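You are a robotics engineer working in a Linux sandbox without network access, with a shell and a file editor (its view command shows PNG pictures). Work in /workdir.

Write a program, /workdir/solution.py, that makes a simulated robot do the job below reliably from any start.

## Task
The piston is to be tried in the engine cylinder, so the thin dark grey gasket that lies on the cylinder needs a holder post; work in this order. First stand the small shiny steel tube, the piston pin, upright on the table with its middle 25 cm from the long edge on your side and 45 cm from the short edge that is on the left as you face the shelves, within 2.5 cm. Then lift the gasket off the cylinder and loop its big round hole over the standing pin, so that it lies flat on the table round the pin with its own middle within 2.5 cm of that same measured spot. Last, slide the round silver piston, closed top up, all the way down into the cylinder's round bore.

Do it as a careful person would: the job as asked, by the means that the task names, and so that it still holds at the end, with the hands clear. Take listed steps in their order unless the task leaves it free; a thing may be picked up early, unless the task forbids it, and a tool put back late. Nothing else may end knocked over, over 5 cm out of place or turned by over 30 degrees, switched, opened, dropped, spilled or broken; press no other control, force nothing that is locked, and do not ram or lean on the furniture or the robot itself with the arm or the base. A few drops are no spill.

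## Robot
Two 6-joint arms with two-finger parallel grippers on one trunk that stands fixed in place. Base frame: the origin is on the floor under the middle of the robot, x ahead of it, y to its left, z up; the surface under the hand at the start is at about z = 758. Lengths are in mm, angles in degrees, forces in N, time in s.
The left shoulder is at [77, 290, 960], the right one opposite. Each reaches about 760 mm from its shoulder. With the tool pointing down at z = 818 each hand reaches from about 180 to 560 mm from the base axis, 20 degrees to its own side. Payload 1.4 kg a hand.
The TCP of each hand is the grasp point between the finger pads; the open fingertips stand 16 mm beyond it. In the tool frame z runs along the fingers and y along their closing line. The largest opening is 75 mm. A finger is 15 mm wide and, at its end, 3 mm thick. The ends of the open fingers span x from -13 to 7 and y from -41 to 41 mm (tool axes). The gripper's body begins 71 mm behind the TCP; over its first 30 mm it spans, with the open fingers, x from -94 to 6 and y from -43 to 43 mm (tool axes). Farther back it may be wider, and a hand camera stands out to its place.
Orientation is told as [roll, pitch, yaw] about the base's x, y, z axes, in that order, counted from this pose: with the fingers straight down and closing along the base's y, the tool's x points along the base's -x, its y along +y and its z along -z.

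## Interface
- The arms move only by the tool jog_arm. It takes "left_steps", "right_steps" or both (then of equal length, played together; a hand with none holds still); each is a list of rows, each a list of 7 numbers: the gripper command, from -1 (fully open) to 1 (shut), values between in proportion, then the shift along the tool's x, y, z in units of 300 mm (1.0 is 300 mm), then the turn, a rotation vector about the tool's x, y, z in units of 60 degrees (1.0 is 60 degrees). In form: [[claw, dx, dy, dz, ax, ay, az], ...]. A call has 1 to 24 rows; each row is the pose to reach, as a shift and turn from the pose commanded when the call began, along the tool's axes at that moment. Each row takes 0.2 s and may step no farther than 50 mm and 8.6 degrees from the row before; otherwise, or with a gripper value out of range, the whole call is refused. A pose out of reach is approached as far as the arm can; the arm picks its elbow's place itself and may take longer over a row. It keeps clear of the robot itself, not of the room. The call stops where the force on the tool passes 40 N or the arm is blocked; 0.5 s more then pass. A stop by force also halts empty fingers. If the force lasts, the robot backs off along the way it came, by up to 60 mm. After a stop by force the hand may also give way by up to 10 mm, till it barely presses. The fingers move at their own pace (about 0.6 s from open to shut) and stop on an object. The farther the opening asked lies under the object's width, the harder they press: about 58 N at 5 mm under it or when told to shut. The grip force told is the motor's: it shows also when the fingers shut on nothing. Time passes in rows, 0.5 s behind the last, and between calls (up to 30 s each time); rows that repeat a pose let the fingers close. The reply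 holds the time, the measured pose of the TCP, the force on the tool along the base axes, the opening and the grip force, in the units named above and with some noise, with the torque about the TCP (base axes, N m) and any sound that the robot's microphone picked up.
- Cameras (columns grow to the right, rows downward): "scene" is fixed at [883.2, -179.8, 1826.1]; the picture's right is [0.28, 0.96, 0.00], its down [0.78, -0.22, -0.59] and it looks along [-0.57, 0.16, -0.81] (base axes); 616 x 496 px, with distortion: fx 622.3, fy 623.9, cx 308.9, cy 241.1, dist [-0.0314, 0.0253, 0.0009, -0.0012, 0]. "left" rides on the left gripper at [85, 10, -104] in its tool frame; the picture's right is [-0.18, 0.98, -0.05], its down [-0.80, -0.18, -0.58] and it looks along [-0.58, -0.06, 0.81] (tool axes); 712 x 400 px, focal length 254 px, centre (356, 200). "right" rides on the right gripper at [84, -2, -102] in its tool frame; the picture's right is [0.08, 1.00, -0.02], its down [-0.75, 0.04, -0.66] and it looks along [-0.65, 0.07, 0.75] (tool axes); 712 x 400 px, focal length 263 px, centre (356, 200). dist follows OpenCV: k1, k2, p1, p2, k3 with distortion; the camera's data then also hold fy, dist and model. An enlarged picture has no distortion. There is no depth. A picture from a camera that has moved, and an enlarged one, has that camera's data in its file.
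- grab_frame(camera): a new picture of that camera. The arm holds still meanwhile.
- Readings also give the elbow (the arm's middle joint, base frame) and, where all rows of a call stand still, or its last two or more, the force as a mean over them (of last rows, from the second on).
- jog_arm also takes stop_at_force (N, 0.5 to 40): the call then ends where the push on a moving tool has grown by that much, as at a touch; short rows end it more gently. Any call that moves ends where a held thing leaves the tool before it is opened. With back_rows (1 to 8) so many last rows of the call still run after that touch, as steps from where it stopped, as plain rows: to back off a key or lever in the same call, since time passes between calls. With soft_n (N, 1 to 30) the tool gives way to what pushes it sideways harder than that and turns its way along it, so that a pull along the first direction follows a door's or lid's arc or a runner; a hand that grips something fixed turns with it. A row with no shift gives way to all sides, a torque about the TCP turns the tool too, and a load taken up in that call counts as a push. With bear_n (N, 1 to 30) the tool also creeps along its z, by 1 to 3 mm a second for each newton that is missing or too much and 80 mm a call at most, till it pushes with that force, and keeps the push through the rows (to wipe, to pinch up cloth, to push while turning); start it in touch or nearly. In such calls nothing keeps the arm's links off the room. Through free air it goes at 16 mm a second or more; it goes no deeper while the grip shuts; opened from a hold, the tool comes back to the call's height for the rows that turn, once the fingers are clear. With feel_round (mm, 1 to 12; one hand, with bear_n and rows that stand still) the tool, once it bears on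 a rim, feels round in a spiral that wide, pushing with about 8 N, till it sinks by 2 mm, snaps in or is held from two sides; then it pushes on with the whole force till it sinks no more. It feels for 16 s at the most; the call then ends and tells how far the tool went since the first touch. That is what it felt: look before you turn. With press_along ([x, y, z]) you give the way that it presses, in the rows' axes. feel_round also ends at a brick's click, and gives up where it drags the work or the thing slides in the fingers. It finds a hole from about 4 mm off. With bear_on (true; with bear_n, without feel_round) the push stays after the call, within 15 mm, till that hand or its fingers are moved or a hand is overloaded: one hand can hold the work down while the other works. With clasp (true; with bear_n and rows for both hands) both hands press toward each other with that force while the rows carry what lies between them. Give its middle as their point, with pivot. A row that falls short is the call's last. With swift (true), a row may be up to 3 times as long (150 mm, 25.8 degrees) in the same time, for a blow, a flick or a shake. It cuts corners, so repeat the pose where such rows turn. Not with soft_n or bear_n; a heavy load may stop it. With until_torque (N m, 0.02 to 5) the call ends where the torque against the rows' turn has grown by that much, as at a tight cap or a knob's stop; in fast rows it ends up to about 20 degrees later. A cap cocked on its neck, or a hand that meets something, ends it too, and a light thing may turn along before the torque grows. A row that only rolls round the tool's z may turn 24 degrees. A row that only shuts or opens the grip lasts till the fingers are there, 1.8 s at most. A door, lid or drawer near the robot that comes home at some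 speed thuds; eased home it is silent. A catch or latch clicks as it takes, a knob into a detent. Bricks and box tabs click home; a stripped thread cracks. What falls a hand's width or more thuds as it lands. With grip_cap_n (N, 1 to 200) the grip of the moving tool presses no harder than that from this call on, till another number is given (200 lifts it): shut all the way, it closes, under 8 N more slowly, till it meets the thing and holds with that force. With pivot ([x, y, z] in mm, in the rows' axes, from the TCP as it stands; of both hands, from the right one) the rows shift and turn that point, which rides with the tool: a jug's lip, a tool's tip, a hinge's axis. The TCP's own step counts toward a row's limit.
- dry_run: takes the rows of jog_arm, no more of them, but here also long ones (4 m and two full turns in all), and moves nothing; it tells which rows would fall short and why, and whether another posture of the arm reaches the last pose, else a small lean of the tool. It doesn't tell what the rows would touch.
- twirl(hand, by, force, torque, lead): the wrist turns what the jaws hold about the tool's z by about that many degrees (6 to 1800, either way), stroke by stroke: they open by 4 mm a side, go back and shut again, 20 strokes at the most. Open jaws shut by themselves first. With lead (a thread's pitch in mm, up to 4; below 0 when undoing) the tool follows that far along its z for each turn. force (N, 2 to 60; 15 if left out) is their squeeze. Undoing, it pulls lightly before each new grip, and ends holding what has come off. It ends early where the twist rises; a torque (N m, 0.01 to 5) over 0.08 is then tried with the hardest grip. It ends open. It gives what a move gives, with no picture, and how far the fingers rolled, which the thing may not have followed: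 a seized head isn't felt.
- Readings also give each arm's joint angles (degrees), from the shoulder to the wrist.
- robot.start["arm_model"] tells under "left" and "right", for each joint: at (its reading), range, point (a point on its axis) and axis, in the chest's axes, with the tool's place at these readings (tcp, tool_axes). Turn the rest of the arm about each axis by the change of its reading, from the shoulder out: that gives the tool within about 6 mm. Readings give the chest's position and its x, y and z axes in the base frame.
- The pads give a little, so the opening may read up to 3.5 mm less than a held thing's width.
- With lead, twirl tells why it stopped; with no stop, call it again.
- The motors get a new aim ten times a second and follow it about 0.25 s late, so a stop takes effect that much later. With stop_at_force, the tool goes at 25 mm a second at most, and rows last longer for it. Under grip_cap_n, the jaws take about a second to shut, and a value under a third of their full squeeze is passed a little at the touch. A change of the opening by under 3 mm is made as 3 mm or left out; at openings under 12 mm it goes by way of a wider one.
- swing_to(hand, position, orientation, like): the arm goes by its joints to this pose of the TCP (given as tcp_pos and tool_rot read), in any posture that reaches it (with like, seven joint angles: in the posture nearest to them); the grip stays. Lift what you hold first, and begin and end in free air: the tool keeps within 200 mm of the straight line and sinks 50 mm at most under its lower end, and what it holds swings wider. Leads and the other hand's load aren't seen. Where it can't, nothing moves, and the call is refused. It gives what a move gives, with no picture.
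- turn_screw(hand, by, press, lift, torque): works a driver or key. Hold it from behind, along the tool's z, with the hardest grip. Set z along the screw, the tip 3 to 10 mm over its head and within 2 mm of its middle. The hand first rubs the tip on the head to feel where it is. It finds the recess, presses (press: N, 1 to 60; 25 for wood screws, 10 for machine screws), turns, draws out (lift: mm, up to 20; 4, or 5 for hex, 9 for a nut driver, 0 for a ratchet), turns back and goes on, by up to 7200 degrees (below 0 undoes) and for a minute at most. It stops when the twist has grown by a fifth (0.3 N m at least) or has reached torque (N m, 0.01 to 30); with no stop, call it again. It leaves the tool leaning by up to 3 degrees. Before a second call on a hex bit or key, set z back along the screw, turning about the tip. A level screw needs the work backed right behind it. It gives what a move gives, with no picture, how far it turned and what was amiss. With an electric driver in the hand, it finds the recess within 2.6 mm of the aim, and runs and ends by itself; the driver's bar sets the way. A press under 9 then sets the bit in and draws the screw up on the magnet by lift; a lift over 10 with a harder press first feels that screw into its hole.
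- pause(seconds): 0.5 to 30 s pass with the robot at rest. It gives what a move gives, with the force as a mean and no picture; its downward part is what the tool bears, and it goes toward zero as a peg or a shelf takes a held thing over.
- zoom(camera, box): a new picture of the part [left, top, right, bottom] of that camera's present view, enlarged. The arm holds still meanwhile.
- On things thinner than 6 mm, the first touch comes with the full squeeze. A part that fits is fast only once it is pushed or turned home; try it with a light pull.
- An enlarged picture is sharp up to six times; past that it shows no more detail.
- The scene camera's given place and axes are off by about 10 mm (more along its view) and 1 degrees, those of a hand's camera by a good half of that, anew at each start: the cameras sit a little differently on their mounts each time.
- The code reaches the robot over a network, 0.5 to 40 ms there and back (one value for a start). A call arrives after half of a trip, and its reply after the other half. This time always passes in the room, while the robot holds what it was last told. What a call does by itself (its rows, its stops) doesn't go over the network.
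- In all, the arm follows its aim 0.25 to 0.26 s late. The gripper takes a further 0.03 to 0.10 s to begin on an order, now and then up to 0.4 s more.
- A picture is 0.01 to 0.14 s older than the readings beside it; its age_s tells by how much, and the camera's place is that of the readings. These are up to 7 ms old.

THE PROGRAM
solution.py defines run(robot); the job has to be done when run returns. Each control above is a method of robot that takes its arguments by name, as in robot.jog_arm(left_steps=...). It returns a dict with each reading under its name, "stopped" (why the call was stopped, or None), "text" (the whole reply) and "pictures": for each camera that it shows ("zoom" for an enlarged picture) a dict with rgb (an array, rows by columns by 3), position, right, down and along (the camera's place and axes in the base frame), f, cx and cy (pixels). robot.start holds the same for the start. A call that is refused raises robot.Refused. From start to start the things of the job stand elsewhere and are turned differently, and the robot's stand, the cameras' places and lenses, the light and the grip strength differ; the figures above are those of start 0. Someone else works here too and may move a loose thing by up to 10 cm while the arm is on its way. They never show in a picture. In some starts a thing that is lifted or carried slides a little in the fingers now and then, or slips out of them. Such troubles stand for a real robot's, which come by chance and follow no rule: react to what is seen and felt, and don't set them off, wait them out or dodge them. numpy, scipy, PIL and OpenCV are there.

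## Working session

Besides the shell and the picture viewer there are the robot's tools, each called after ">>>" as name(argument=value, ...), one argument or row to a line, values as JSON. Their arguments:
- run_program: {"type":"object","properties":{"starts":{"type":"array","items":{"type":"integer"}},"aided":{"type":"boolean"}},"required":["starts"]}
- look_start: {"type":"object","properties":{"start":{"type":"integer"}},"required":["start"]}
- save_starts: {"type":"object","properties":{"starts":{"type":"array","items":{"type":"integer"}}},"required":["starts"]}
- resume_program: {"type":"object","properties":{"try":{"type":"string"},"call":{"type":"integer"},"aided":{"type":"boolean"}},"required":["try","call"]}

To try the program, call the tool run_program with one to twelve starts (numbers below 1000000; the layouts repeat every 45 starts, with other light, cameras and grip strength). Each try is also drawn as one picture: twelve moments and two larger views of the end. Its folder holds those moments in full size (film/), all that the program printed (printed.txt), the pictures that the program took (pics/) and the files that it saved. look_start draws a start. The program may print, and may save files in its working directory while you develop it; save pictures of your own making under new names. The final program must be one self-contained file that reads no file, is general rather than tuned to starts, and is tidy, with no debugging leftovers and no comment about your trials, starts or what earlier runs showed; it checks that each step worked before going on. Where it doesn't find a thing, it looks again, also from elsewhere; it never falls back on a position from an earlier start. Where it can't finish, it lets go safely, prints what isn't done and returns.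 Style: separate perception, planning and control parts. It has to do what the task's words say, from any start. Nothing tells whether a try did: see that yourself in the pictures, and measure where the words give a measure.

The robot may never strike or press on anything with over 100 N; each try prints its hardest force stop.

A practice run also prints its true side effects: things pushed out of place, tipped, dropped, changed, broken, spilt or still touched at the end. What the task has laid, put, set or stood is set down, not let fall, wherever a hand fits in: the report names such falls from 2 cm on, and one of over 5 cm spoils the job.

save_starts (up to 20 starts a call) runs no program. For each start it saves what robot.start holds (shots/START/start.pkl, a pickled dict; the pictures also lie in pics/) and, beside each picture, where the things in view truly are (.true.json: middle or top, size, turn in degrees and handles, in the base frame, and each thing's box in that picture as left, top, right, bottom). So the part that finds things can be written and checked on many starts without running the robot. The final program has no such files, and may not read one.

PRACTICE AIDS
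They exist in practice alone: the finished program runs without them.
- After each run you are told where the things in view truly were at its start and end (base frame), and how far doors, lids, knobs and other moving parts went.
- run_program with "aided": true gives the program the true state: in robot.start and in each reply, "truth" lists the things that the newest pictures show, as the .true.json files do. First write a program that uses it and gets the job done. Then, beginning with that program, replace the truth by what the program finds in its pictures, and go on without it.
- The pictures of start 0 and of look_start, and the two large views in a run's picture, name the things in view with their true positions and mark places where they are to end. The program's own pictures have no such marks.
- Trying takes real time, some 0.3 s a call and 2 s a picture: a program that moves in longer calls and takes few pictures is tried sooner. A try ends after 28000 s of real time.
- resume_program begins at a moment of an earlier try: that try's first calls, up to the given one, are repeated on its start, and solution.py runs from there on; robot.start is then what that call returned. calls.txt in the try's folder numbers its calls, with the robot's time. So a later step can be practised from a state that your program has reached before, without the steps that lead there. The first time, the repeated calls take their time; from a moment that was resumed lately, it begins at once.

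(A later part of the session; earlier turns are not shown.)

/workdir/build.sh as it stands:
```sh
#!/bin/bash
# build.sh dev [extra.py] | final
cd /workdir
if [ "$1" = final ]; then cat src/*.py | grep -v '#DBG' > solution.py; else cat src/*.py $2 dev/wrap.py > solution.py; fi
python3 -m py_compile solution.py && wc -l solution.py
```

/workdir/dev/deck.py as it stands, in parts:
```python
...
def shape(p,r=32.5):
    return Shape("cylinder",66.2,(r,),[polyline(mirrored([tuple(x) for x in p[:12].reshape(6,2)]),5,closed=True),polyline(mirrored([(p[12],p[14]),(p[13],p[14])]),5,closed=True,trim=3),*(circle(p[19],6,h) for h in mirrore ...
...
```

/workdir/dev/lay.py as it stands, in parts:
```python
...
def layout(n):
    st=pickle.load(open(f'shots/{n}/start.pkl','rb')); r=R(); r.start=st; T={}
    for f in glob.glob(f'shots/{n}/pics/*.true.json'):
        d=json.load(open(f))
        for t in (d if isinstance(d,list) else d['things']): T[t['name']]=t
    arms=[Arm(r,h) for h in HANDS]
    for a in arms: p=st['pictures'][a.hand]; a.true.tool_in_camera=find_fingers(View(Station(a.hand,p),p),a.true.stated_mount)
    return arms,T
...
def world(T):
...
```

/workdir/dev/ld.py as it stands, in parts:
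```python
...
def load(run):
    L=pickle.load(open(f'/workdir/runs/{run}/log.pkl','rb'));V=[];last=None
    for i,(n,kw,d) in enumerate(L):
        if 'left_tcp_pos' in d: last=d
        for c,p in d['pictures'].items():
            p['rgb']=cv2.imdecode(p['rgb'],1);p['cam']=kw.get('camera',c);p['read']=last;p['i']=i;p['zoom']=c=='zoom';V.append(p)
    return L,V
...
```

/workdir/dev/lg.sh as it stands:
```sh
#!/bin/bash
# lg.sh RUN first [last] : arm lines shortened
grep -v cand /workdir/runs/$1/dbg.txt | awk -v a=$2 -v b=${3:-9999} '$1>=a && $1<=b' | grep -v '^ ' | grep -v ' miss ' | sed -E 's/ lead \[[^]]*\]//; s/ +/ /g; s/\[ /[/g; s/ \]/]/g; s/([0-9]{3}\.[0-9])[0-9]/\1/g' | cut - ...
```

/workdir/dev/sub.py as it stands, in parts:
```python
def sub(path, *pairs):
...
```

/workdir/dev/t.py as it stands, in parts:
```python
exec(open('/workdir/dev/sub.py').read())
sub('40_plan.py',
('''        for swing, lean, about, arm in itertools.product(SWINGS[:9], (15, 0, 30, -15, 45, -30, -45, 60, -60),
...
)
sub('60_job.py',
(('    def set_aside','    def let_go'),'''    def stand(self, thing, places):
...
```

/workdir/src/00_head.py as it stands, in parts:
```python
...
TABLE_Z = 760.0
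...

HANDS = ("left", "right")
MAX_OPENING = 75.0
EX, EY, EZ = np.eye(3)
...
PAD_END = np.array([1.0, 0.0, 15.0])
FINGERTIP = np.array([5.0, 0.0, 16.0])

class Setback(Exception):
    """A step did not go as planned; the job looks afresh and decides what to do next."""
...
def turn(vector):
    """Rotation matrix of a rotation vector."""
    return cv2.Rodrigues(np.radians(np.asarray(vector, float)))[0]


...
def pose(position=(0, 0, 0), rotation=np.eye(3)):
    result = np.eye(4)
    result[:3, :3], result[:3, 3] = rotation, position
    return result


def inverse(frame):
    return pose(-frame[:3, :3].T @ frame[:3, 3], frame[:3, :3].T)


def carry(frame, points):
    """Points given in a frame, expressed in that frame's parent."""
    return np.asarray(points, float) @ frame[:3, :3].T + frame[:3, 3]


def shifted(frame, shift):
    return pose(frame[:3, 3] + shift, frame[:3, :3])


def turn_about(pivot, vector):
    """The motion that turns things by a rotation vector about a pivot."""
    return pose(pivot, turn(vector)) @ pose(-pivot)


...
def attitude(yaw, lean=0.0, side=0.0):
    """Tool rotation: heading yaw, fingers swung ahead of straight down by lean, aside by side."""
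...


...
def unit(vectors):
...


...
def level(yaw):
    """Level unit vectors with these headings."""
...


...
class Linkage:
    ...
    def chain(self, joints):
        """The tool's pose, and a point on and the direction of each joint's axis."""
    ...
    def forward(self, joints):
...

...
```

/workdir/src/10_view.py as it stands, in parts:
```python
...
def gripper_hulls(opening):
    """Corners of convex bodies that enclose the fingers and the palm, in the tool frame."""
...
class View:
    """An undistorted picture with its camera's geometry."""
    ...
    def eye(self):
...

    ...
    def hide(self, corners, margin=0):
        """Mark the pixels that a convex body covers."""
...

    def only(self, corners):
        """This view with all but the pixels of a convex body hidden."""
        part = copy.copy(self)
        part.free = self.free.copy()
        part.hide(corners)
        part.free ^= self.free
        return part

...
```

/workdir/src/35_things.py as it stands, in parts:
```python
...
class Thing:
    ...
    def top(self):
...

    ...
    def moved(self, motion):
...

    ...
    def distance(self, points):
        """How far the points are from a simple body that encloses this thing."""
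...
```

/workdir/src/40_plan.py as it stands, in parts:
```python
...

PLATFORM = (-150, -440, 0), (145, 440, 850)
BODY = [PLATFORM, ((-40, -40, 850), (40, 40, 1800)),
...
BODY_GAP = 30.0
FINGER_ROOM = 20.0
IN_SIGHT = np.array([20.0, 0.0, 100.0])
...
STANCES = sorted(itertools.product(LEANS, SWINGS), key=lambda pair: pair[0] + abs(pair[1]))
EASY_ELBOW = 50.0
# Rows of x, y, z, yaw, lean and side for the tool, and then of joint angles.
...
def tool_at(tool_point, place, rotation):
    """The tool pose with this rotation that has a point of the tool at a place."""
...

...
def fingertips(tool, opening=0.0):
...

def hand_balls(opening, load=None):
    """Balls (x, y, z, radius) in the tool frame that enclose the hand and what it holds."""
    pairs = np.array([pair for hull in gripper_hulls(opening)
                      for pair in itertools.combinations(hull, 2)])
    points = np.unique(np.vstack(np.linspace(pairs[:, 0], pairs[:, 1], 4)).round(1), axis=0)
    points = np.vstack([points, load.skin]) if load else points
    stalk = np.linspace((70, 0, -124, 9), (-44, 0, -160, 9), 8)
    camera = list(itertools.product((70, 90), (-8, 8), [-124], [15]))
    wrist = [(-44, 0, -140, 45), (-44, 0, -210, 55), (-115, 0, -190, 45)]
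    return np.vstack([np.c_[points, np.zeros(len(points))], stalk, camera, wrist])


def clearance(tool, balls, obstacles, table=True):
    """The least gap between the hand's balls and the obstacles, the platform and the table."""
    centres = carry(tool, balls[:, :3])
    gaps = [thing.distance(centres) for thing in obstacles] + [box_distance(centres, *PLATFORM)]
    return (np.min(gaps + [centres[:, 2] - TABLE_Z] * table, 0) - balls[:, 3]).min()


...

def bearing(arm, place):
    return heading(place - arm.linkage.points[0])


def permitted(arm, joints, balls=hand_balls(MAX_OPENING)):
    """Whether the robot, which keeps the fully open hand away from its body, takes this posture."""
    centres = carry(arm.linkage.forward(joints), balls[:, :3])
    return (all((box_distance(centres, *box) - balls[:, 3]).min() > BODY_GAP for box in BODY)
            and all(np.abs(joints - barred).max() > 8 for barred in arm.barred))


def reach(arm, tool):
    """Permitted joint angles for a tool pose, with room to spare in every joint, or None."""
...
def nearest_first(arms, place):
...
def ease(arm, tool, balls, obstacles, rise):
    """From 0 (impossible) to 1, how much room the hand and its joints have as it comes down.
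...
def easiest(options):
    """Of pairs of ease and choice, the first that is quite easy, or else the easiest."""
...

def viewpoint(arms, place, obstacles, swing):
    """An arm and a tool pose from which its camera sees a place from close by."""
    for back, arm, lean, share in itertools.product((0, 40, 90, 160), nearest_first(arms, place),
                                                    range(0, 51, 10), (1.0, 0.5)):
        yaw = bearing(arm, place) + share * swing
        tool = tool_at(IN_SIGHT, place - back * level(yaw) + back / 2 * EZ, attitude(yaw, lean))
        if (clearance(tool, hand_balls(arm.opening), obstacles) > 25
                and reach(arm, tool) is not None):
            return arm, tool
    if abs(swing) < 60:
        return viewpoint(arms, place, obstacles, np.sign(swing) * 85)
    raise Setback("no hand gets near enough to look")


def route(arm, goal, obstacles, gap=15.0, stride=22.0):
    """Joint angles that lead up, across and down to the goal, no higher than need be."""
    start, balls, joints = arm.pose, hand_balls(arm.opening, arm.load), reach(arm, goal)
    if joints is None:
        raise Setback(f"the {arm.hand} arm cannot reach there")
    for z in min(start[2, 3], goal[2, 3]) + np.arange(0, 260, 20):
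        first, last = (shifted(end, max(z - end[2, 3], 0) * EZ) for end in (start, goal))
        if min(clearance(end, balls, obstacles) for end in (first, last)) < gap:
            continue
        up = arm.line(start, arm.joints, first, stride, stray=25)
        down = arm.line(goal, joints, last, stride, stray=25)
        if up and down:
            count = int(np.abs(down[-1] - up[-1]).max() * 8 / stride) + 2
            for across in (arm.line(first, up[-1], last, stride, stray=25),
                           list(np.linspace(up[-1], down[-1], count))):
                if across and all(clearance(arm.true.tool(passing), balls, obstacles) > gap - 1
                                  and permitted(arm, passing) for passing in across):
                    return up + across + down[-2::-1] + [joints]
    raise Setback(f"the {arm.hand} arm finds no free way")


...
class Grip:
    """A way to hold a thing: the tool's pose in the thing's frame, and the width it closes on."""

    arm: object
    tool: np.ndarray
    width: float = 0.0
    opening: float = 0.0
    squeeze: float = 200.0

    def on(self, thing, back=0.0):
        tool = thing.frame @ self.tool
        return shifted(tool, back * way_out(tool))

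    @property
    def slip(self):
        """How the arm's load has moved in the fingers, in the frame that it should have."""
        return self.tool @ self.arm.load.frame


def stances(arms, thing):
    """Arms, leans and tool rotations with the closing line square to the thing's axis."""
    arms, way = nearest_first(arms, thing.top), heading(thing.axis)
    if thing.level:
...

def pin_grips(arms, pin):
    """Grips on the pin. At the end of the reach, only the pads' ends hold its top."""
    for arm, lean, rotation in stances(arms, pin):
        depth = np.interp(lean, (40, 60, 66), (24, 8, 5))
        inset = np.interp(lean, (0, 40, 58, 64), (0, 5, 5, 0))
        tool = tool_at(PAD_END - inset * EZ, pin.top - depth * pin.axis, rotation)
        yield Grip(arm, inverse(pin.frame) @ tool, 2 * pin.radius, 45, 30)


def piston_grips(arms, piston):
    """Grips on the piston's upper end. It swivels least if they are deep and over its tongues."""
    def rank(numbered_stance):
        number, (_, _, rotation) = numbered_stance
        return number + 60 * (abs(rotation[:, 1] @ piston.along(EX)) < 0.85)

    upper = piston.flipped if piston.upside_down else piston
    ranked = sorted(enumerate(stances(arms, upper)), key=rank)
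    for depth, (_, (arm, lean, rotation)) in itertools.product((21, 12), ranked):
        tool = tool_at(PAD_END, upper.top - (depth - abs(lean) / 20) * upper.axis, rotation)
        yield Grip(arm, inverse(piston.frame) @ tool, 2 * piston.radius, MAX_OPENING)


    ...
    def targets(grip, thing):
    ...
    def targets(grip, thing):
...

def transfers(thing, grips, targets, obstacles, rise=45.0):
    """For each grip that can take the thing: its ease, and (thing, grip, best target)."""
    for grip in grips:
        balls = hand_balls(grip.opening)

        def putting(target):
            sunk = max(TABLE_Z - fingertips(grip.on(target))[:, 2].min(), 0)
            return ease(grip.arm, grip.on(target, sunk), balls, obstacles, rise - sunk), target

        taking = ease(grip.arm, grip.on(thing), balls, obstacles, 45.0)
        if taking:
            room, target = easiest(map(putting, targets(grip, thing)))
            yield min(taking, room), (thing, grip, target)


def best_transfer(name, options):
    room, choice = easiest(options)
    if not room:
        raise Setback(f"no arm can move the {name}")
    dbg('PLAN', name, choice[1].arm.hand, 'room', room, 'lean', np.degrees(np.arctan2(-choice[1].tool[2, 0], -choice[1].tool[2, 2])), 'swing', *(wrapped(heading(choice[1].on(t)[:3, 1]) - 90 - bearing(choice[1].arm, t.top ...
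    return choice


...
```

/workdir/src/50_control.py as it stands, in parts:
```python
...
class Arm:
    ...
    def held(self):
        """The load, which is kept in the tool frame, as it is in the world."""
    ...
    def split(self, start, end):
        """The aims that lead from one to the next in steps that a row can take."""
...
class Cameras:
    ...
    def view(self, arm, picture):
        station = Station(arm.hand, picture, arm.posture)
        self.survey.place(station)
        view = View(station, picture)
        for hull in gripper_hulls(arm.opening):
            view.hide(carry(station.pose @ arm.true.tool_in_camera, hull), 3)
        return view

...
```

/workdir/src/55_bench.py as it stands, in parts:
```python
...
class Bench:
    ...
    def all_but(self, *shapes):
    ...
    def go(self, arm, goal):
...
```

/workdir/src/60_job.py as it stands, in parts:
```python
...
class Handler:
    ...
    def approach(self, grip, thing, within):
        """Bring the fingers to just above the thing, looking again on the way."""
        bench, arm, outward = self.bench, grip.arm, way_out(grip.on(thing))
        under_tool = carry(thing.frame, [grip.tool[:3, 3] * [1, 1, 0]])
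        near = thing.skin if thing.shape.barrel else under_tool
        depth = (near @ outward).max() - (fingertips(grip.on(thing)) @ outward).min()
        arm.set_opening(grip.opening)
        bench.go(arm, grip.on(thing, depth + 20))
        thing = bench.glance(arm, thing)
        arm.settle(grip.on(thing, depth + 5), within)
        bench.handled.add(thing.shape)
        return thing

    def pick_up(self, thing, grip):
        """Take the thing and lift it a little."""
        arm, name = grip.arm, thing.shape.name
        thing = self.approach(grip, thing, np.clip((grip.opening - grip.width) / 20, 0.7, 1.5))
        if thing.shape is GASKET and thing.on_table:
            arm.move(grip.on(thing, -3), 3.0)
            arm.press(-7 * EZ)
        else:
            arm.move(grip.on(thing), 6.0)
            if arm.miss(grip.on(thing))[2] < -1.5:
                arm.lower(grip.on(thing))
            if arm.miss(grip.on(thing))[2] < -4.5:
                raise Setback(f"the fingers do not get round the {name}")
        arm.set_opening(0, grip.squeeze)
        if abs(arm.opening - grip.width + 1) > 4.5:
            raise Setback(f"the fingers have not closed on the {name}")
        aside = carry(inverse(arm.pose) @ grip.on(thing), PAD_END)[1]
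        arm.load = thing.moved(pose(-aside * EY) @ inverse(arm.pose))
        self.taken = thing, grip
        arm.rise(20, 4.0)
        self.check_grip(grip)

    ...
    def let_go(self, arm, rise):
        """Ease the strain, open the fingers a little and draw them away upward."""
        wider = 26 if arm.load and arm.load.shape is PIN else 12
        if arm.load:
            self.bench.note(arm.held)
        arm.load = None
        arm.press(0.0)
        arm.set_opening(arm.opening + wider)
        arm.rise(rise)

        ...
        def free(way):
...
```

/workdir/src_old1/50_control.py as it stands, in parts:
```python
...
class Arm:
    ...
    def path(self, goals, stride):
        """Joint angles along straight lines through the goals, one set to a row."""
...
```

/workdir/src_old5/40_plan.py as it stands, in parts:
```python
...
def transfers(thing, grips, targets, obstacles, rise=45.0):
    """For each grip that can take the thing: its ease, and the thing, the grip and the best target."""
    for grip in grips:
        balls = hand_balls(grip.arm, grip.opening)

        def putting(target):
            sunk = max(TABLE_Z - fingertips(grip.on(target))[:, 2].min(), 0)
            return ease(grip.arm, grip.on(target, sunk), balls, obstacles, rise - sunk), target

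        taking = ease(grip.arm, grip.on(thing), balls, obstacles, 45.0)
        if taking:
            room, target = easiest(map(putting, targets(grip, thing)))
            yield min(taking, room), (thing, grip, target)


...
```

View /workdir/v/a.png

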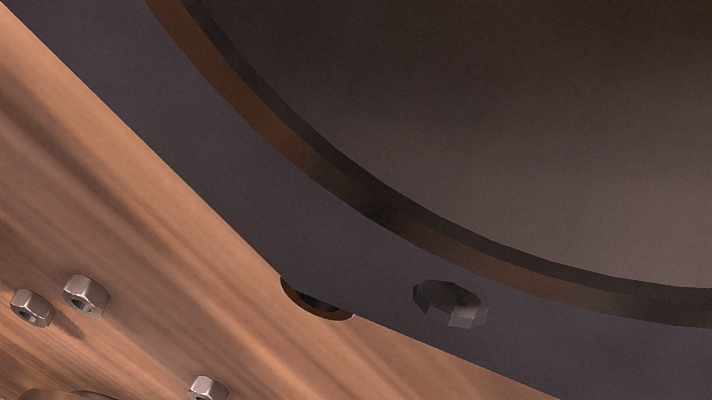

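```bash
cd /workdir && cat dev/sub.py && cat dev/grid.py && cat dev/lay.py && cat > /tmp/e1.py <<'E'
exec(open('/workdir/dev/sub.py').read())
sub('00_head.py',("HANDS = (\"left\", \"right\")\n","PLATFORM = np.array([(-150, -440, 0), (162, 440, 860)])\nHANDS = (\"left\", \"right\")\n"))
sub('10_view.py',("    def only(self, corners):",'''    def hide_platform(self):
        """Mark the pixels in which the robot's platform covers the table ahead of it."""
        edge = PLATFORM[1] + (3, 0, 8) - self.eye
        if edge[0] > 0:
            rays = self.rays(np.indices(self.free.shape[::-1]).T)
            self.free[rays @ np.cross(edge, EY) < 0] = 0

    def only(self, corners):'''))
sub('50_control.py',("        view = View(station, picture)\n        for hull","        view = View(station, picture)\n        view.hide_platform()\n        for hull"))
sub('40_plan.py',
(("PLATFORM = (-150","FINGER_ROOM"),'''BODY = [PLATFORM, ((-52, -52, 850), (52, 52, 1800)),
        ((0, 238, 850), (122, 362, 1110)), ((0, -362, 850), (122, -238, 1110))]
BODY_GAP = 18.0
'''),
(("def hand_balls","def clearance"),'''@functools.lru_cache(maxsize=16)
def hand_balls(arm, opening):
    """Balls (x, y, z, radius) in the tool frame that enclose the hand."""
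    pairs = np.array([pair for hull in gripper_hulls(opening)
                      for pair in itertools.combinations(hull, 2)])
    points = np.unique(np.vstack(np.linspace(pairs[:, 0], pairs[:, 1], 4)).round(1), axis=0)
    aside = arm.true.stated_mount[1, 3]
    stalk = np.linspace((70, aside, -124, 9), (-44, 0, -160, 9), 8)
    camera = list(itertools.product((72, 87), (aside - 3, aside + 3), [-121], [15]))
    wrist = [(-44, 0, -140, 45), (-44, 0, -210, 55), (-115, 0, -190, 45)]
    return np.vstack([points @ np.eye(3, 4), stalk, camera, wrist])


'''),
("def bearing(arm, place):",'''def hiding(obstacles, eye, place):
    """The obstacles that hide a place from the eye, but for those that are right at it."""
    sight, width = np.linspace(eye, place, 30), np.linspace(0, 12, 30)
    return [other for other in obstacles
            if other.distance(place) > 20 and (other.distance(sight) < width).any()]


def in_sight(arm, tool, place, obstacles):
    return not hiding(obstacles, carry(tool, arm.true.stated_mount[:3, 3]), place)


def bearing(arm, place):'''),
("def permitted(arm, joints, balls=hand_balls(MAX_OPENING)):","def permitted(arm, joints):"),
("    centres = carry(arm.linkage.forward(joints), balls[:, :3])","    balls = hand_balls(arm, MAX_OPENING)\n    centres = carry(arm.linkage.forward(joints), balls[:, :3])"),
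(("def viewpoint","def route"),'''def viewpoint(arms, place, obstacles, swing):
    """An arm and a tool pose from which its camera sees a place from close by."""
    def options(swing):
        for back, arm, lean, share in itertools.product(
                (0, 40, 90, 160), nearest_first(arms, place), range(0, 51, 10), (1.0, 0.5)):
            yaw = bearing(arm, place) + share * swing
            tool = tool_at(IN_SIGHT, place - back * level(yaw) + back / 2 * EZ, attitude(yaw, lean))
            if (clearance(tool, hand_balls(arm, arm.opening), obstacles) > 25
                    and reach(arm, tool) is not None):
                yield 0.5 + in_sight(arm, tool, place, obstacles), (arm, tool)

    merit, choice = easiest(itertools.chain(options(swing), options(np.sign(swing) * 85)))
    if not merit:
        raise Setback("no hand gets near enough to look")
    return choice


def lookout(grip, thing, least, obstacles):
    """The last pose on the way to a grip from which the other things leave its top in sight."""
    tools = [grip.on(thing, least + more) for more in range(0, 70, 10)]
    return next((tool for tool in tools if in_sight(grip.arm, tool, thing.top, obstacles)
                 and reach(grip.arm, tool) is not None), tools[0])


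'''),
('''    start, balls, joints = arm.pose, hand_balls(arm.opening, arm.load), reach(arm, goal)
    if joints is None:
        raise Setback(f"the {arm.hand} arm cannot reach there")
''','''    start, balls, joints = arm.pose, hand_balls(arm, arm.opening), reach(arm, goal)
    if joints is None:
        raise Setback(f"the {arm.hand} arm cannot reach there")
    if arm.load:
        balls = np.vstack([balls, arm.load.skin @ np.eye(3, 4)])
'''),
("hand_balls(grip.opening)","hand_balls(grip.arm, grip.opening)"))
sub('55_bench.py',('''        if arm.load:
            view.hide(arm.held.skin, 6)
''','''        others = self.all_but(thing.shape, arm.load and arm.load.shape)
        for other in hiding(others, view.eye, thing.foot) + ([arm.held] if arm.load else []):
            view.hide(other.skin, 6)
'''))
sub('60_job.py',("bench.go(arm, grip.on(thing, depth + 20))","bench.go(arm, lookout(grip, thing, depth + 20, bench.all_but(thing.shape)))"))
E
python3 /tmp/e1.py; sed -n 1,12p src/40_plan.py; grep -n "def clearance" -B3 src/40_plan.py; grep -n "def route" -B3 src/40_plan.py
```

```text
def sub(path, *pairs):
    path='/workdir/src/'+path
    s=open(path).read()
    for a,b in pairs:
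        if isinstance(a,tuple):
            assert s.count(a[0])==1,(path,a,s.count(a[0]))
            i=s.index(a[0]); j=s.index(a[1],i+1) if a[1] else len(s); s=s[:i]+b+s[j:]; continue
        assert s.count(a)==1,(path,a,s.count(a))
        s=s.replace(a,b)
    open(path,'w').write(s)
__name__='x'
exec(open('/workdir/dev/lay.py').read())
def dbg(*a): pass
for n in map(int,sys.argv[1:]):
    arms,T=layout(n); cyl,gas,pin,pis,spot=world(T); print(n,cyl.top.round())
    for x in (180,195,210,230):
        s=f'{x}: '
        for y in (-300,-220,-140,-60,20,100):
            p=replace(pis,frame=pose((x,y,pis.top[2]),turn(40*EZ)))
            try:
                for sw in (35,-35): viewpoint(arms,p.top,[cyl,p],sw)
                target=replace(p,frame=pose(cyl.top+(pis.height-8)*EZ))
                r,(_,g,_)=easiest(transfers(p,piston_grips(arms,p),lambda grip,_:turned(grip,target,cyl.top),[cyl],26))
                a=g.arm; a.joints=reach(a,PARKING[a.hand]); route(a,g.on(p,40),[cyl,p]); a.joints=reach(a,g.on(p,20)); route(a,g.on(_,26),[cyl])
                s+=f"{g.arm.hand[0]}{r:.1f}/{np.degrees(np.arctan2(-g.tool[2,0],-g.tool[2,2])):.0f}/{heading(g.on(p)[:3,1])-90:.0f}  "
            except (Setback,TypeError) as e: s+=str(e)[:14]+'  '
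        print(s,flush=True)
exec(open('/workdir/dev/rp.py').read())
class R: pass
def layout(n):
    st=pickle.load(open(f'shots/{n}/start.pkl','rb')); r=R(); r.start=st; T={}
    for f in glob.glob(f'shots/{n}/pics/*.true.json'):
        d=json.load(open(f))
        for t in (d if isinstance(d,list) else d['things']): T[t['name']]=t
    arms=[Arm(r,h) for h in HANDS]
    for a in arms: p=st['pictures'][a.hand]; a.true.tool_in_camera=find_fingers(View(Station(a.hand,p),p),a.true.stated_mount)
    return arms,T
if __name__=='__main__':
    arms,T=layout(0)
    for k in ('wrist pin','piston','steel head gasket','engine cylinder','cylinder bore','folding table top'): print(T[k])
def world(T):
    c=T['engine cylinder']; T.setdefault('cylinder bore',{'top':np.array(c['centre'])-3.5*level(c['yaw'])}); T.setdefault('steel head gasket',{'size':[135],'yaw':c['yaw']})
    T.setdefault('folding table top',{'top':[660,-280,760],'yaw':-90})
    g,c,p,s,b,tt=(T[k] for k in ('steel head gasket','engine cylinder','wrist pin','piston','cylinder bore','folding table top'))
    sc=c['size'][2]/66.7; sg=g['size'][0]/135; sp=p['size'][2]/45.5
    cyl=Thing(CYLINDER,pose((*b['top'][:2],760+66.7*sc),turn(c['yaw']*EZ)),sc)
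    gas=Thing(GASKET,pose(cyl.top+1.2*EZ,turn(g['yaw']*EZ)),sg)
    pin=Thing(PIN,pose((*p['centre'][:2],760+45.5*sp)),sp); pis=Thing(PISTON,pose((*s['centre'][:2],760+38*sc)),sc)
    spot=carry(pose((*tt['top'][:2],760),turn(tt['yaw']*EZ)),(-460,-210,0))
    return cyl,gas,pin,pis,spot
# ======================================================================================
# Planning
# ======================================================================================

BODY = [PLATFORM, ((-52, -52, 850), (52, 52, 1800)),
        ((0, 238, 850), (122, 362, 1110)), ((0, -362, 850), (122, -238, 1110))]
BODY_GAP = 18.0
FINGER_ROOM = 20.0
IN_SIGHT = np.array([20.0, 0.0, 100.0])
LEANS = (0, 10, 20, 25, 30, 35, 38, 40, 45, 50, 53, 56, 58, 60, 62, 63, 64, 65, 66)
ANY_LEAN = (15, 0, 30, -15, 45, -30, -45, 52, 60, -60, -90, -75, 75, 90, -105, -120, -135)
SWINGS = (0, 20, -20, 40, -40, 60, -60, 85, -85, 105, -105)
51-    return np.vstack([points @ np.eye(3, 4), stalk, camera, wrist])
52-
53-
54:def clearance(tool, balls, obstacles, table=True):
158-                 and reach(grip.arm, tool) is not None), tools[0])
159-
160-
161:def route(arm, goal, obstacles, gap=15.0, stride=22.0):
```

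```bash
cd /workdir && ./build.sh dev dev/_res.py
```

```text
2654 solution.py
```

>>> resume_program(
  try="056_start40",
  call=49,
  aided=true,
)

```text
start 40: the program crashed; ended at 131 s after 9 calls; force stops 0; side effects: wrist pin is still touched; picture: runs/061_start40/film.png
truly, at the start (base frame, mm): wrist pin middle [687.0, -102.0, 781.0], turned 129.0 degrees; steel head gasket middle [591.0, -171.0, 830.0], turned -93.0 degrees; piston middle [476.0, -272.0, 778.0], turned 163.0 degrees; engine cylinder middle [591.0, -159.0, 794.0], turned -93.0 degrees; short socket middle [582.0, -447.0, 772.0], turned -138.0 degrees; can lid middle [695.0, -470.0, 941.0], turned -18.0 degrees
truly, at the end (base frame, mm): wrist pin middle [689.0, -102.0, 794.0], turned 111.0 degrees; steel head gasket middle [591.0, -171.0, 830.0], turned -93.0 degrees; piston middle [476.0, -272.0, 778.0], turned 163.0 degrees; engine cylinder middle [591.0, -159.0, 794.0], turned -93.0 degrees; head nut middle [867.0, -78.0, 762.0], turned -37.0 degrees; head nut middle [873.0, -10.0, 762.0], turned -92.0 degrees; roller weight pack middle [884.0, -191.0, 774.0]; head nut middle [917.0, -78.0, 762.0], turned -25.0 degrees; head nut middle [888.0, 32.0, 762.0], turned 22.0 degrees; nut dish middle [1002.0, 31.0, 781.0], turned -105.0 degrees; parts cleaner can middle [695.0, -470.0, 848.0], turned -18.0 degrees; clutch spring box middle [1042.0, -220.0, 787.0], turned -89.0 degrees; can lid middle [695.0, -470.0, 941.0], turned -18.0 degrees; cylinder head middle [876.0, 259.0, 796.0], turned -75.0 degrees; zip bag of screws middle [1046.0, -316.0, 811.0]; spark plug middle [872.0, 277.0, 843.0], turned -75.0 degrees
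Traceback (most recent call last):
  File "solution.py", line 2652, in run
    try: _run(rec)
         ~~~~^^^^^
  File "solution.py", line 2609, in run
    for a in ((-20, 22, 38, 11), (0, 0, 38, 11), (20, -20, 38, 11), (-30, 20, 35, 13), (20, -20, 58, 11), (-20, 20, 38, 8), (-20, 20, 38, 15)): trial(*a)
                                                                                                                                                ~~~~~^^^^
  File "solution.py", line 2601, in trial
    r = robot.zoom(camera="right", box=[256, 60, 456, 200]); t = [np.array(t["middle"]) for t in r["truth"] if t["name"] == "wrist pin"]
                                                                           ~^^^^^^^^^^
KeyError: 'middle'
```

```bash
cd /workdir && sed -i 's/t\["middle"\]/t["centre"]/' dev/_res.py && ./build.sh dev dev/_res.py
```

```text
2654 solution.py
```

>>> resume_program(
  try="056_start40",
  call=49,
  aided=true,
)

```text
start 40: the program crashed; ended at 377 s after 141 calls; force stops 0; side effects: none; picture: runs/062_start40/film.png
truly, at the start (base frame, mm): wrist pin middle [687.0, -102.0, 781.0], turned 129.0 degrees; steel head gasket middle [591.0, -171.0, 830.0], turned -93.0 degrees; piston middle [476.0, -272.0, 778.0], turned 163.0 degrees; engine cylinder middle [591.0, -159.0, 794.0], turned -93.0 degrees; short socket middle [582.0, -447.0, 772.0], turned -138.0 degrees; can lid middle [695.0, -470.0, 941.0], turned -18.0 degrees
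truly, at the end (base frame, mm): wrist pin middle [515.0, 142.0, 766.0], turned 107.0 degrees; steel head gasket middle [590.0, -172.0, 830.0], turned -92.0 degrees; piston middle [476.0, -272.0, 778.0], turned 163.0 degrees; engine cylinder middle [591.0, -159.0, 794.0], turned -93.0 degrees; cylinder stud middle [640.0, 450.0, 762.0], turned -90.0 degrees; cylinder stud middle [647.0, 469.0, 762.0], turned -92.0 degrees; cylinder stud middle [642.0, 489.0, 762.0], turned -94.0 degrees; cylinder stud middle [649.0, 508.0, 762.0], turned -96.0 degrees; head nut middle [873.0, -10.0, 762.0], turned -92.0 degrees; cylinder head middle [876.0, 259.0, 796.0], turned -75.0 degrees; head nut middle [888.0, 32.0, 762.0], turned 22.0 degrees; spark plug middle [872.0, 277.0, 843.0], turned -75.0 degrees; head nut middle [867.0, -78.0, 762.0], turned -37.0 degrees
TRIAL -20 22 38 11 w 14.2 off [ 0.7 -0.2 -2.6]
  now [473.36 122.05 806.21] 0.0
TRIAL 0 0 38 11 w 13.9 off [ 4.7  2.5 -5.2]
  now [476.97 126.95 807.27] 0.0
TRIAL 20 -20 38 11 w 13.9 off [ 4.4  5.9 -2.8]
  now [475.19 126.29 808.34] 0.0
TRIAL -30 20 35 13 w 13.7 off [11.8 -5.1 -5.1]
  now [479.16 131.12 807.06] 0.0
Traceback (most recent call last):
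  File "solution.py", line 2652, in run
    try: _run(rec)
         ~~~~^^^^^
  File "solution.py", line 2609, in run
    for a in ((-20, 22, 38, 11), (0, 0, 38, 11), (20, -20, 38, 11), (-30, 20, 35, 13), (20, -20, 58, 11), (-20, 20, 38, 8), (-20, 20, 38, 15)): trial(*a)
                                                                                                                                                ~~~~~^^^^
  File "solution.py", line 2600, in trial
    handler.pick_up(pin, grip)
    ~~~~~~~~~~~~~~~^^^^^^^^^^^
  File "solution.py", line 2235, in pick_up
    raise Setback(f"the fingers have not closed on the {name}")
<run_path>.Setback: the fingers have not closed on the pin
```

```bash
cd /workdir && dev/lg.sh 062_start40 1 12; echo; dev/lg.sh 062_start40 128 141; python3 - <<'E'
import cv2,glob,pickle,os
import numpy as np
L=pickle.load(open('/workdir/runs/062_start40/log.pkl','rb'))
fs=sorted(glob.glob('/workdir/runs/062_start40/pics/*zoom*.png'),key=lambda f:int(os.path.basename(f).split('_')[0]))
Z=[kw for n,kw,d in L if n=='zoom']; fs=fs[-len(Z):]
ims=[cv2.resize(cv2.imread(f),(500,350)) for f,kw in zip(fs,Z) if kw['box']==[256,60,456,200]]+[cv2.resize(cv2.imread(f),(500,350)) for f in (fs[0],fs[-1])]
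cv2.imwrite('/workdir/v/a.png',np.vstack([np.hstack(ims[:3]),np.hstack(ims[3:6])]))
E
```

```text
1 r 118.5 [646.9 -107.0 881.1] F [3.2 0.1 1.5] w 32.5 0.0 
2 r 121.6 [675.1 -86.46 859.5] F [-6.7 -2.4 0.9] w 32.5 0.1 
3 GLANCE pin [685.9 -102.5 804.1] [-1.49 1.7 0.38] 0.0 0.98
4 r 124.4 [680.2 -95.24 815.8] F [-0.2 0.5 2.1] w 32.5 0.0 
5 r 125.3 [681.1 -96.2 816.8] F [-5.5 -2.5 -0.3] w 32.5 0.0 
6 r 126.3 [681.8 -95.86 814.8] F [-3.8 -1.2 -0.6] w 32.5 0.0 
7 r 128.2 [686.6 -99.37 794.4] F [-7.4 -1.9 1.2] w 32.5 0.0 
8 r 129.6 [688.0 -101.0 793.8] F [3.4 1.4 2.3] w 32.5 0.0 
9 r 130.7 [688.2 -102.4 792.9] F [4.5 3. 2.7] w 32.5 0.1 
10 r 131.8 [688.2 -102.3 793.3] F [4.5 1.5 3.7] w 32.5 0.0 
11 r 133.0 [687.0 -102.0 793.1] F [-3.8 -0.7 1.1] w 32.5 0.1 
12 r 134.1 [686.9 -101.8 792.6] F [5.4 3.4 3.7] w 32.5 0.0 

128 l 352.9 [476.3 119.3 887.3] F [1.9 -0.3 1.1] w 75.0 0.1 
130 MEASURE pin [479.1 131.1 807.0] [5.07 10.16 3.34] 5.44 1.07 0.97 0.76 tilted 0.64 0.97
131 r 354.3 [230.9 -480.2 1004.2] F [-2.1 1.9 -1.6] w 32.5 0.0 
132 l 359.7 [230.2 480.4 1004.0] F [-2.3 -3.3 -3.5] w 75.0 0.1 
133 l 360.4 [230.2 480.4 1004.0] F [-1.8 -3.3 -2.7] w 75.0 0.1 
134 r 365.9 [418.5 -38.68 872.3] F [-3.5 -3. 1.] w 32.5 0.0 
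135 r 368.6 [486.0 119.4 832.3] F [-2.8 -3.5 1.7] w 32.5 0.0 
136 GLANCE pin [476.5 129.6 804.5] [-2.65 -1.52 -2.5] 6.27 0.98
137 r 370.4 [483.3 121.5 815.4] F [0.8 0.6 2.] w 32.5 0.1 
138 r 371.3 [482.1 122.5 815.3] F [1.1 1.1 -0.4] w 32.5 0.0 
139 r 372.2 [481.5 123.1 815.4] F [-0.7 -1. 0.6] w 32.5 0.1 
140 r 374.2 [477.7 129.9 792.5] F [-2.7 -2.6 2.2] w 32.5 0.1 
141 r 376.5 [480.3 131.2 794.7] F [-0.9 -3. 1.2] w 0.0 0.0 
141 Traceback (most recent call last):
141 real 204.2 cpu 5.34
```

View /workdir/v/a.png

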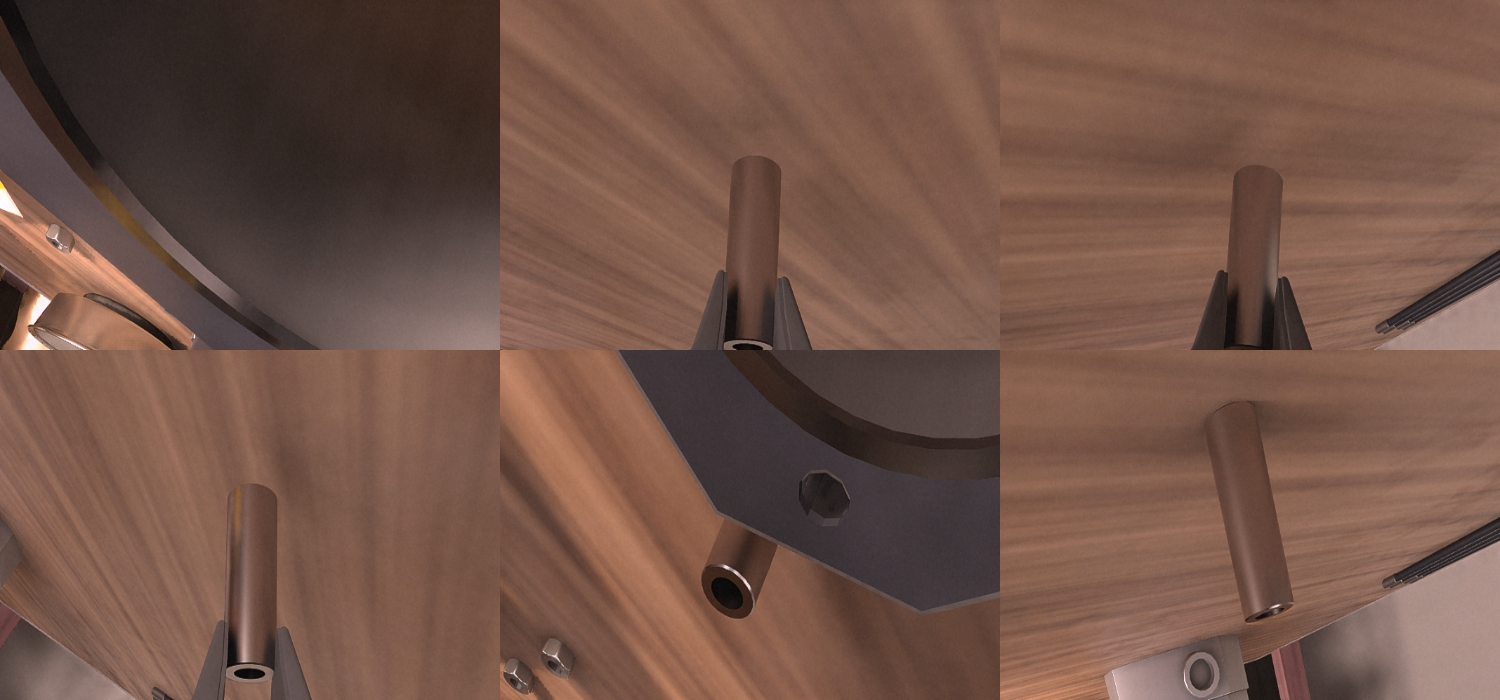

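```bash
cd /workdir && cat > /tmp/e2.py <<'E'
exec(open('/workdir/dev/sub.py').read())
sub('40_plan.py',
("EASY_ELBOW = 50.0","STANCES += itertools.product((-30, -15, 0, 20, *range(36, 69, 2)), (12, -12, 28, -28, 50, -50))\nEASY_ELBOW = 50.0"),
('''    """A way to hold a thing: the tool's pose in the thing's frame, and the width it closes on."""
''','''    """A way to hold a thing: the tool's pose in the thing's frame, and the width it closes on.

    Firmness is below 1 where the pads cover less of the thing than they should.
    """
'''),
("    squeeze: float = 200.0\n","    squeeze: float = 200.0\n    firmness: float = 1.0\n"),
(("def pin_grips","def piston_grips"),'''def pin_grips(arms, pin):
    """Grips on the pin. Far out, or behind something, only the pads' ends hold its top."""
    for deepest, (arm, lean, rotation) in itertools.product((40, 14, 11, 8.5), stances(arms, pin)):
        depth = np.interp(lean, (40, 60, 66), (24, 8, 5))
        inset = np.interp(lean, (0, 40, 58, 64), (0, 5, 5, 0))
        tool = tool_at(PAD_END - inset * EZ, -depth * EZ, pin.frame[:3, :3].T @ rotation)
        covered = -carry(tool, PAD_CORNER)[2]
        yield Grip(arm, shifted(tool, max(covered - deepest, 0) * EZ), 2 * pin.radius,
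                   min(45, 20 + deepest), 30, min(covered, deepest) / 14)


'''),
("            yield min(taking, room), (thing, grip, target)","            yield min(taking, room, grip.firmness), (thing, grip, target)"))
sub('00_head.py',("FINGERTIP =","PAD_CORNER = np.array([7.0, 0.0, 16.0])\nFINGERTIP ="))
E
python3 /tmp/e2.py; nproc; for n in "40 85" "130 175" "41 86" "131 176" "35 80 125"; do python3 dev/plan.py $n > /tmp/pl_${n// /_}.txt 2>&1 & done; wait; cat /tmp/pl_*.txt; rm /tmp/pl_*
```

```text
2
130   pin left room 0.49 lean 66.0 swing -12.0 0.0 |180 41   slide right room 1.0 lean 30.0 swing 0.0 -3.99 |   gasket right room 1.0 lean 38.0 swing -22.22 -1.06 |   piston right room 1.0 lean 30.0 swing 0.0 0.0 | depth 19 58s
175   pin right room 0.45 lean 48.0 swing -28.0 0.0 |180 41   slide right room 1.0 lean 30.0 swing 0.0 -3.99 |   gasket right room 1.0 lean 38.0 swing -22.19 -1.06 |   piston right room 1.0 lean 30.0 swing 0.0 0.0 | depth 19 54s
131   pin right room 0.53 lean 66.0 swing -12.0 0.0 |-135 47   slide right room 1.0 lean 25.0 swing 0.0 -4.76 |   gasket right room 1.0 lean 20.0 swing 24.45 18.94 |   piston right room 1.0 lean 20.0 swing 0.0 0.0 | depth 20 95s
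176   pin right room 0.6 lean 66.0 swing -12.0 0.0 |-135 47   slide right room 1.0 lean 25.0 swing 0.0 -4.76 |   gasket right room 1.0 lean 10.0 swing 24.47 84.08 |   piston right room 1.0 lean 20.0 swing 0.0 0.0 | depth 20 50s
35   pin left room 1.0 lean 10.0 swing 0.0 0.0 |180 44   slide right room 1.0 lean -0.0 swing 0.0 -6.05 |   gasket left room 1.0 lean 10.0 swing 48.7 -1.59 |   piston right room 1.0 lean -0.0 swing -40.0 0.0 | depth 21 4s
80   pin left room 1.0 lean 10.0 swing 0.0 0.0 |180 44   slide right room 1.0 lean -0.0 swing 0.0 -6.05 |   gasket left room 1.0 lean 10.0 swing 48.71 -1.59 |   piston right room 1.0 lean -0.0 swing -40.0 0.0 | depth 21 4s
125   pin left room 1.0 lean 10.0 swing 0.0 0.0 |-135 48   slide right room 1.0 lean -0.0 swing 0.0 -8.26 |   gasket left room 1.0 lean 10.0 swing -82.61 1.11 |   piston right room 1.0 lean -0.0 swing -40.0 0.0 | depth 21 5s
40   pin left room 0.57 lean 66.0 swing -12.0 0.0 |180 41   slide right room 1.0 lean 25.0 swing 0.0 -3.99 |   gasket right room 1.0 lean 35.0 swing -22.2 19.04 |   piston right room 1.0 lean 25.0 swing 0.0 0.0 | depth 20 56s
85   pin left room 0.6 lean 66.0 swing -12.0 0.0 |-135 45   slide right room 1.0 lean 35.0 swing 0.0 -4.29 |   gasket right room 1.0 lean 35.0 swing 22.49 38.95 |   piston right room 1.0 lean 30.0 swing 0.0 0.0 | depth 19 56s
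41   pin right room 0.65 lean 64.0 swing -12.0 0.0 |-135 47   slide right room 1.0 lean 25.0 swing 0.0 -4.76 |   gasket right room 1.0 lean 10.0 swing 24.46 58.85 |   piston right room 1.0 lean 20.0 swing 0.0 -0.0 | depth 20 92s
86   pin right room 0.71 lean 64.0 swing -12.0 0.0 |-135 47   slide right room 1.0 lean 25.0 swing 0.0 -4.76 |   gasket right room 1.0 lean 10.0 swing 24.46 84.08 |   piston right room 1.0 lean 20.0 swing 0.0 0.0 | depth 20 53s
```

```bash
cd /workdir && cat > /tmp/e3.py <<'E'
exec(open('/workdir/dev/sub.py').read())
sub('40_plan.py',
("EASY_ELBOW = 50.0","# How deep the pads reach over the pin at the most, and how far the hand is canted sideways.\nPIN_HOLDS = [(40, 0), (14, 0), (15, 20), (15, -20), (11, 0), (12, 20), (12, -20), (8.5, 0)]\nEASY_ELBOW = 50.0"),
('''    @property
    def slip(self):''','''    @property
    def squared(self):
        """This grip once the closing fingers have tipped the thing square to them."""
        closing = self.tool[:3, 1]
        tipping = np.degrees(np.arcsin(closing[2])) * unit(np.cross(EZ, closing))
        return replace(self, tool=turn_about(carry(self.tool, PAD_END), tipping) @ self.tool)

    @property
    def slip(self):'''),
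(("def pin_grips","def piston_grips"),'''def pin_grips(arms, pin):
    """Grips on the pin. Far out, only the pads' ends hold its top; canting lifts the camera."""
    holds = PIN_HOLDS if pin.level else PIN_HOLDS[:1]
    for (deepest, cant), (arm, lean, rotation) in itertools.product(holds, stances(arms, pin)):
        depth = np.interp(lean, (40, 60, 66), (24, 8, 5))
        inset = 6 if cant else np.interp(lean, (0, 40, 58, 64), (0, 5, 5, 0))
        rotation = turn(cant * np.cross(rotation[:, 1], EZ)) @ rotation
        tool = tool_at(PAD_END - inset * EZ, -depth * EZ, pin.frame[:3, :3].T @ rotation)
        covered = -carry(tool, PAD_CORNER)[2]
        yield Grip(arm, shifted(tool, -min(deepest - covered, 0) * EZ), 2 * pin.radius,
                   min(45, 20 + deepest), 30, min(covered, deepest) / (18 if cant else 14))


'''.replace("-min(deepest - covered, 0)","max(covered - deepest, 0)")),
(("def transfers","def best_transfer"),'''def transfers(thing, grips, targets, obstacles, rise=45.0):
    """For each grip that can take the thing: its ease, and (thing, grip, best target)."""
    for grip in grips:
        balls, hold = hand_balls(grip.arm, grip.opening), grip.squared

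        def putting(target):
            sunk = max(TABLE_Z - fingertips(hold.on(target))[:, 2].min(), 0)
            return ease(grip.arm, hold.on(target, sunk), balls, obstacles, rise - sunk), target

        taking = ease(grip.arm, grip.on(thing), balls, obstacles, 45.0)
        if taking:
            room, target = easiest(map(putting, targets(hold, thing)))
            yield min(taking, room, grip.firmness), (thing, grip, target)


'''),
("for t in choice[::2]))","for t in choice[::2]), 'firm', choice[1].firmness, 'cant', np.degrees(np.arcsin(choice[1].tool[2, 1])))"))
sub('60_job.py',("        arm.load = thing.moved(pose(-aside * EY) @ inverse(arm.pose))\n","        tipped = replace(thing, frame=grip.on(thing) @ inverse(grip.squared.tool))\n        arm.load = tipped.moved(pose(-aside * EY) @ inverse(arm.pose))\n"))
E
python3 /tmp/e3.py; for n in "40 85 130 175" "41 86 131 176"; do python3 dev/plan.py $n > /tmp/pl_${n// /_}.txt 2>&1 & done; wait; cat /tmp/pl_*.txt | sed -E 's/\|.*\|//'; rm /tmp/pl_*
```

```text
40   pin right room 0.67 lean 36.0 swing 28.0 0.0 firm 0.83 cant -20.0  depth 20 47s
85   pin left room 0.6 lean 66.0 swing -12.0 0.0 firm 0.61 cant 0.0  depth 19 43s
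130   pin right room 0.52 lean 56.0 swing -20.0 -0.0 firm 0.67 cant -20.0  depth 19 43s
175   pin right room 0.6 lean 38.0 swing 28.0 0.0 firm 0.67 cant -20.0  depth 19 44s
41   pin right room 0.7 lean 63.0 swing 20.0 0.0 firm 0.81 cant -20.0  depth 20 81s
86   pin right room 0.71 lean 64.0 swing -12.0 0.0 firm 0.85 cant 0.0  depth 20 79s
131   pin right room 0.57 lean 64.0 swing -20.0 0.0 firm 0.67 cant 20.0  depth 20 76s
176   pin right room 0.71 lean 63.0 swing 20.0 0.0 firm 0.81 cant -20.0  depth 20 75s
```

```bash
cd /workdir && cat > /tmp/t6.py <<'E'
__name__='x'
exec(open('/workdir/dev/lay.py').read())
def dbg(*a): pass
for n in map(int,sys.argv[1:]):
    arms,T=layout(n); cyl,gas,pin,pis,spot=world(T); others=[cyl,gas,pis]; print(n,pin.top.round(1),gas.top.round(1),T['wrist pin']['size'],arms[1].true.stated_mount[1,3].round())
    arm=arms[1]; balls=hand_balls(arm,34); back=balls[balls[:,2]<-20]
    for cant in (-40,-30,-20,0,20,30):
        out=[]
        for swing in range(-48,61,4):
          for lean in range(16,70):
            yaw=bearing(arm,pin.top)+swing
            tool=tool_at(PAD_END-6*EZ,pin.top,turn(cant*level(yaw))@attitude(yaw,lean)); tool[2,3]+=pin.top[2]-14-carry(tool,PAD_CORNER)[2]
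            j=reach(arm,tool)
            if j is not None and j[2]>32:
                c=carry(tool,back[:,:3]); g=np.min([t.distance(c) for t in others]+[c[:,2]-760],0)-back[:,3]
                out.append((g.min(),f'{swing}: L{lean} {g.min():.0f}{"C" if back[g.argmin(),3]==15 else "s" if back[g.argmin(),3] else "f"}')); break
        print(' ',cant,' | '.join(s for _,s in sorted(out)[::-1][:5]),flush=True)
E
python3 /tmp/t6.py 40 85 130 > /tmp/a.txt & python3 /tmp/t6.py 41 131 >/tmp/b.txt; wait; cat /tmp/a.txt /tmp/b.txt
```

```text
40 [ 687. -102.  804.] [ 591.2 -155.5  832.2] [15.0, 15.0, 44.0] -13.0
  -40 20: L30 7f | -24: L60 6C | -28: L64 5f | 16: L33 4C | -32: L67 4f
  -30 24: L31 11f | 20: L33 10C | 28: L30 8f | 16: L35 5C | 32: L29 5f
  -20 24: L35 9C | 20: L36 6C | 28: L35 5f | 16: L37 4C | 32: L34 3f
  0 -24: L45 -2f | -20: L44 -3C | -40: L53 -3f | -28: L47 -4f | -36: L51 -4f
  20 -24: L36 -4f | -20: L37 -5C | -16: L37 -5C | -32: L35 -5f | -36: L35 -6f
  30 -20: L33 -5f | -24: L32 -7f | -16: L35 -8C | -28: L31 -9f | -32: L29 -10f
85 [ 687. -102.  804.] [ 591.2 -155.5  832.2] [15.0, 15.0, 44.0] -7.0
  -40 -24: L66 1f | 36: L27 1f | 40: L25 1f | 32: L30 0f | 28: L32 -1f
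  -30 -20: L59 2C | -24: L62 1f | 28: L36 0C | 36: L33 -0f | 32: L35 -0f
  -20 -20: L56 0f | -24: L59 -2f | -28: L62 -2f | -32: L65 -3f | -16: L54 -5C
  0 -20: L49 -4C | -24: L51 -5f | -36: L56 -6f | -32: L54 -6f | -28: L52 -6f
  20 -20: L42 -8C | -24: L42 -9f | -40: L41 -9f | -36: L41 -9f | -32: L41 -9f
  30 -24: L38 -11f | -20: L39 -12C | -28: L37 -13f | -48: L31 -13f | -44: L32 -14f
130 [ 687. -101.  804.] [ 591.2 -155.5  832.2] [15.0, 15.0, 44.0] -8.0
  -40 -24: L62 6f | -28: L66 4f | -20: L59 3C | 44: L20 2f | 32: L27 2f
  -30 28: L33 6f | -20: L56 4C | -24: L59 4f | 24: L35 3C | 32: L32 3f
  -20 -20: L53 3f | -24: L56 0f | -28: L58 0f | -32: L61 -0f | 32: L38 -0C
  0 -20: L46 -3C | -24: L47 -3f | -36: L52 -4f | -32: L50 -5f | -40: L55 -5f
  20 -24: L38 -6f | -20: L39 -6C | -36: L37 -7f | -48: L38 -7f | -44: L38 -7f
  30 -20: L36 -8f | -24: L34 -8f | -16: L37 -10C | -28: L33 -10f | -48: L27 -11f
41 [764. -98. 804.] [ 567.4 -212.5  835.2] [16.0, 15.0, 44.0] -11.0
  -40 48: L48 30f | 44: L48 30f | 52: L51 29f | 40: L48 28s | 36: L48 21C
  -30 36: L57 25C | 32: L56 22s | 40: L59 21C | 28: L56 15C | 44: L63 11C
  -20 28: L62 12C | 24: L61 11C | 32: L64 7C | 20: L60 3C | -4: L66 1C
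  0 -8: L64 3C | -4: L64 3C | 0: L63 1C | -12: L65 0C | 4: L64 -2C
  20 -20: L61 7C | -16: L61 7C | -12: L61 7C | -8: L62 4C | -24: L62 4C
  30 -32: L57 15C | -28: L57 15C | -24: L57 15C | -20: L57 15C | -16: L58 12C
131 [764. -98. 804.] [ 567.4 -212.5  835.2] [16.0, 15.0, 44.0] -2.0
  -40 44: L54 27C | 48: L56 22C | 40: L54 22s | 36: L54 16s | 32: L55 14s
  -30 32: L61 12C | 28: L61 12C | 24: L61 7C | 36: L63 7C | 20: L62 0C
  -20 20: L65 1C | 24: L66 -2C | 8: L66 -3C | 4: L67 -4C | 28: L67 -4C
  0 4: L68 -8C | 0: L68 -8C | -4: L68 -8C | 8: L69 -11C | -8: L69 -11C
  20 -16: L65 -0C | -8: L66 -3C | -24: L66 -3C | -20: L66 -3C | -12: L66 -3C
  30 -32: L62 7C | -28: L62 7C | -24: L62 7C | -20: L62 7C | -16: L63 5C
```

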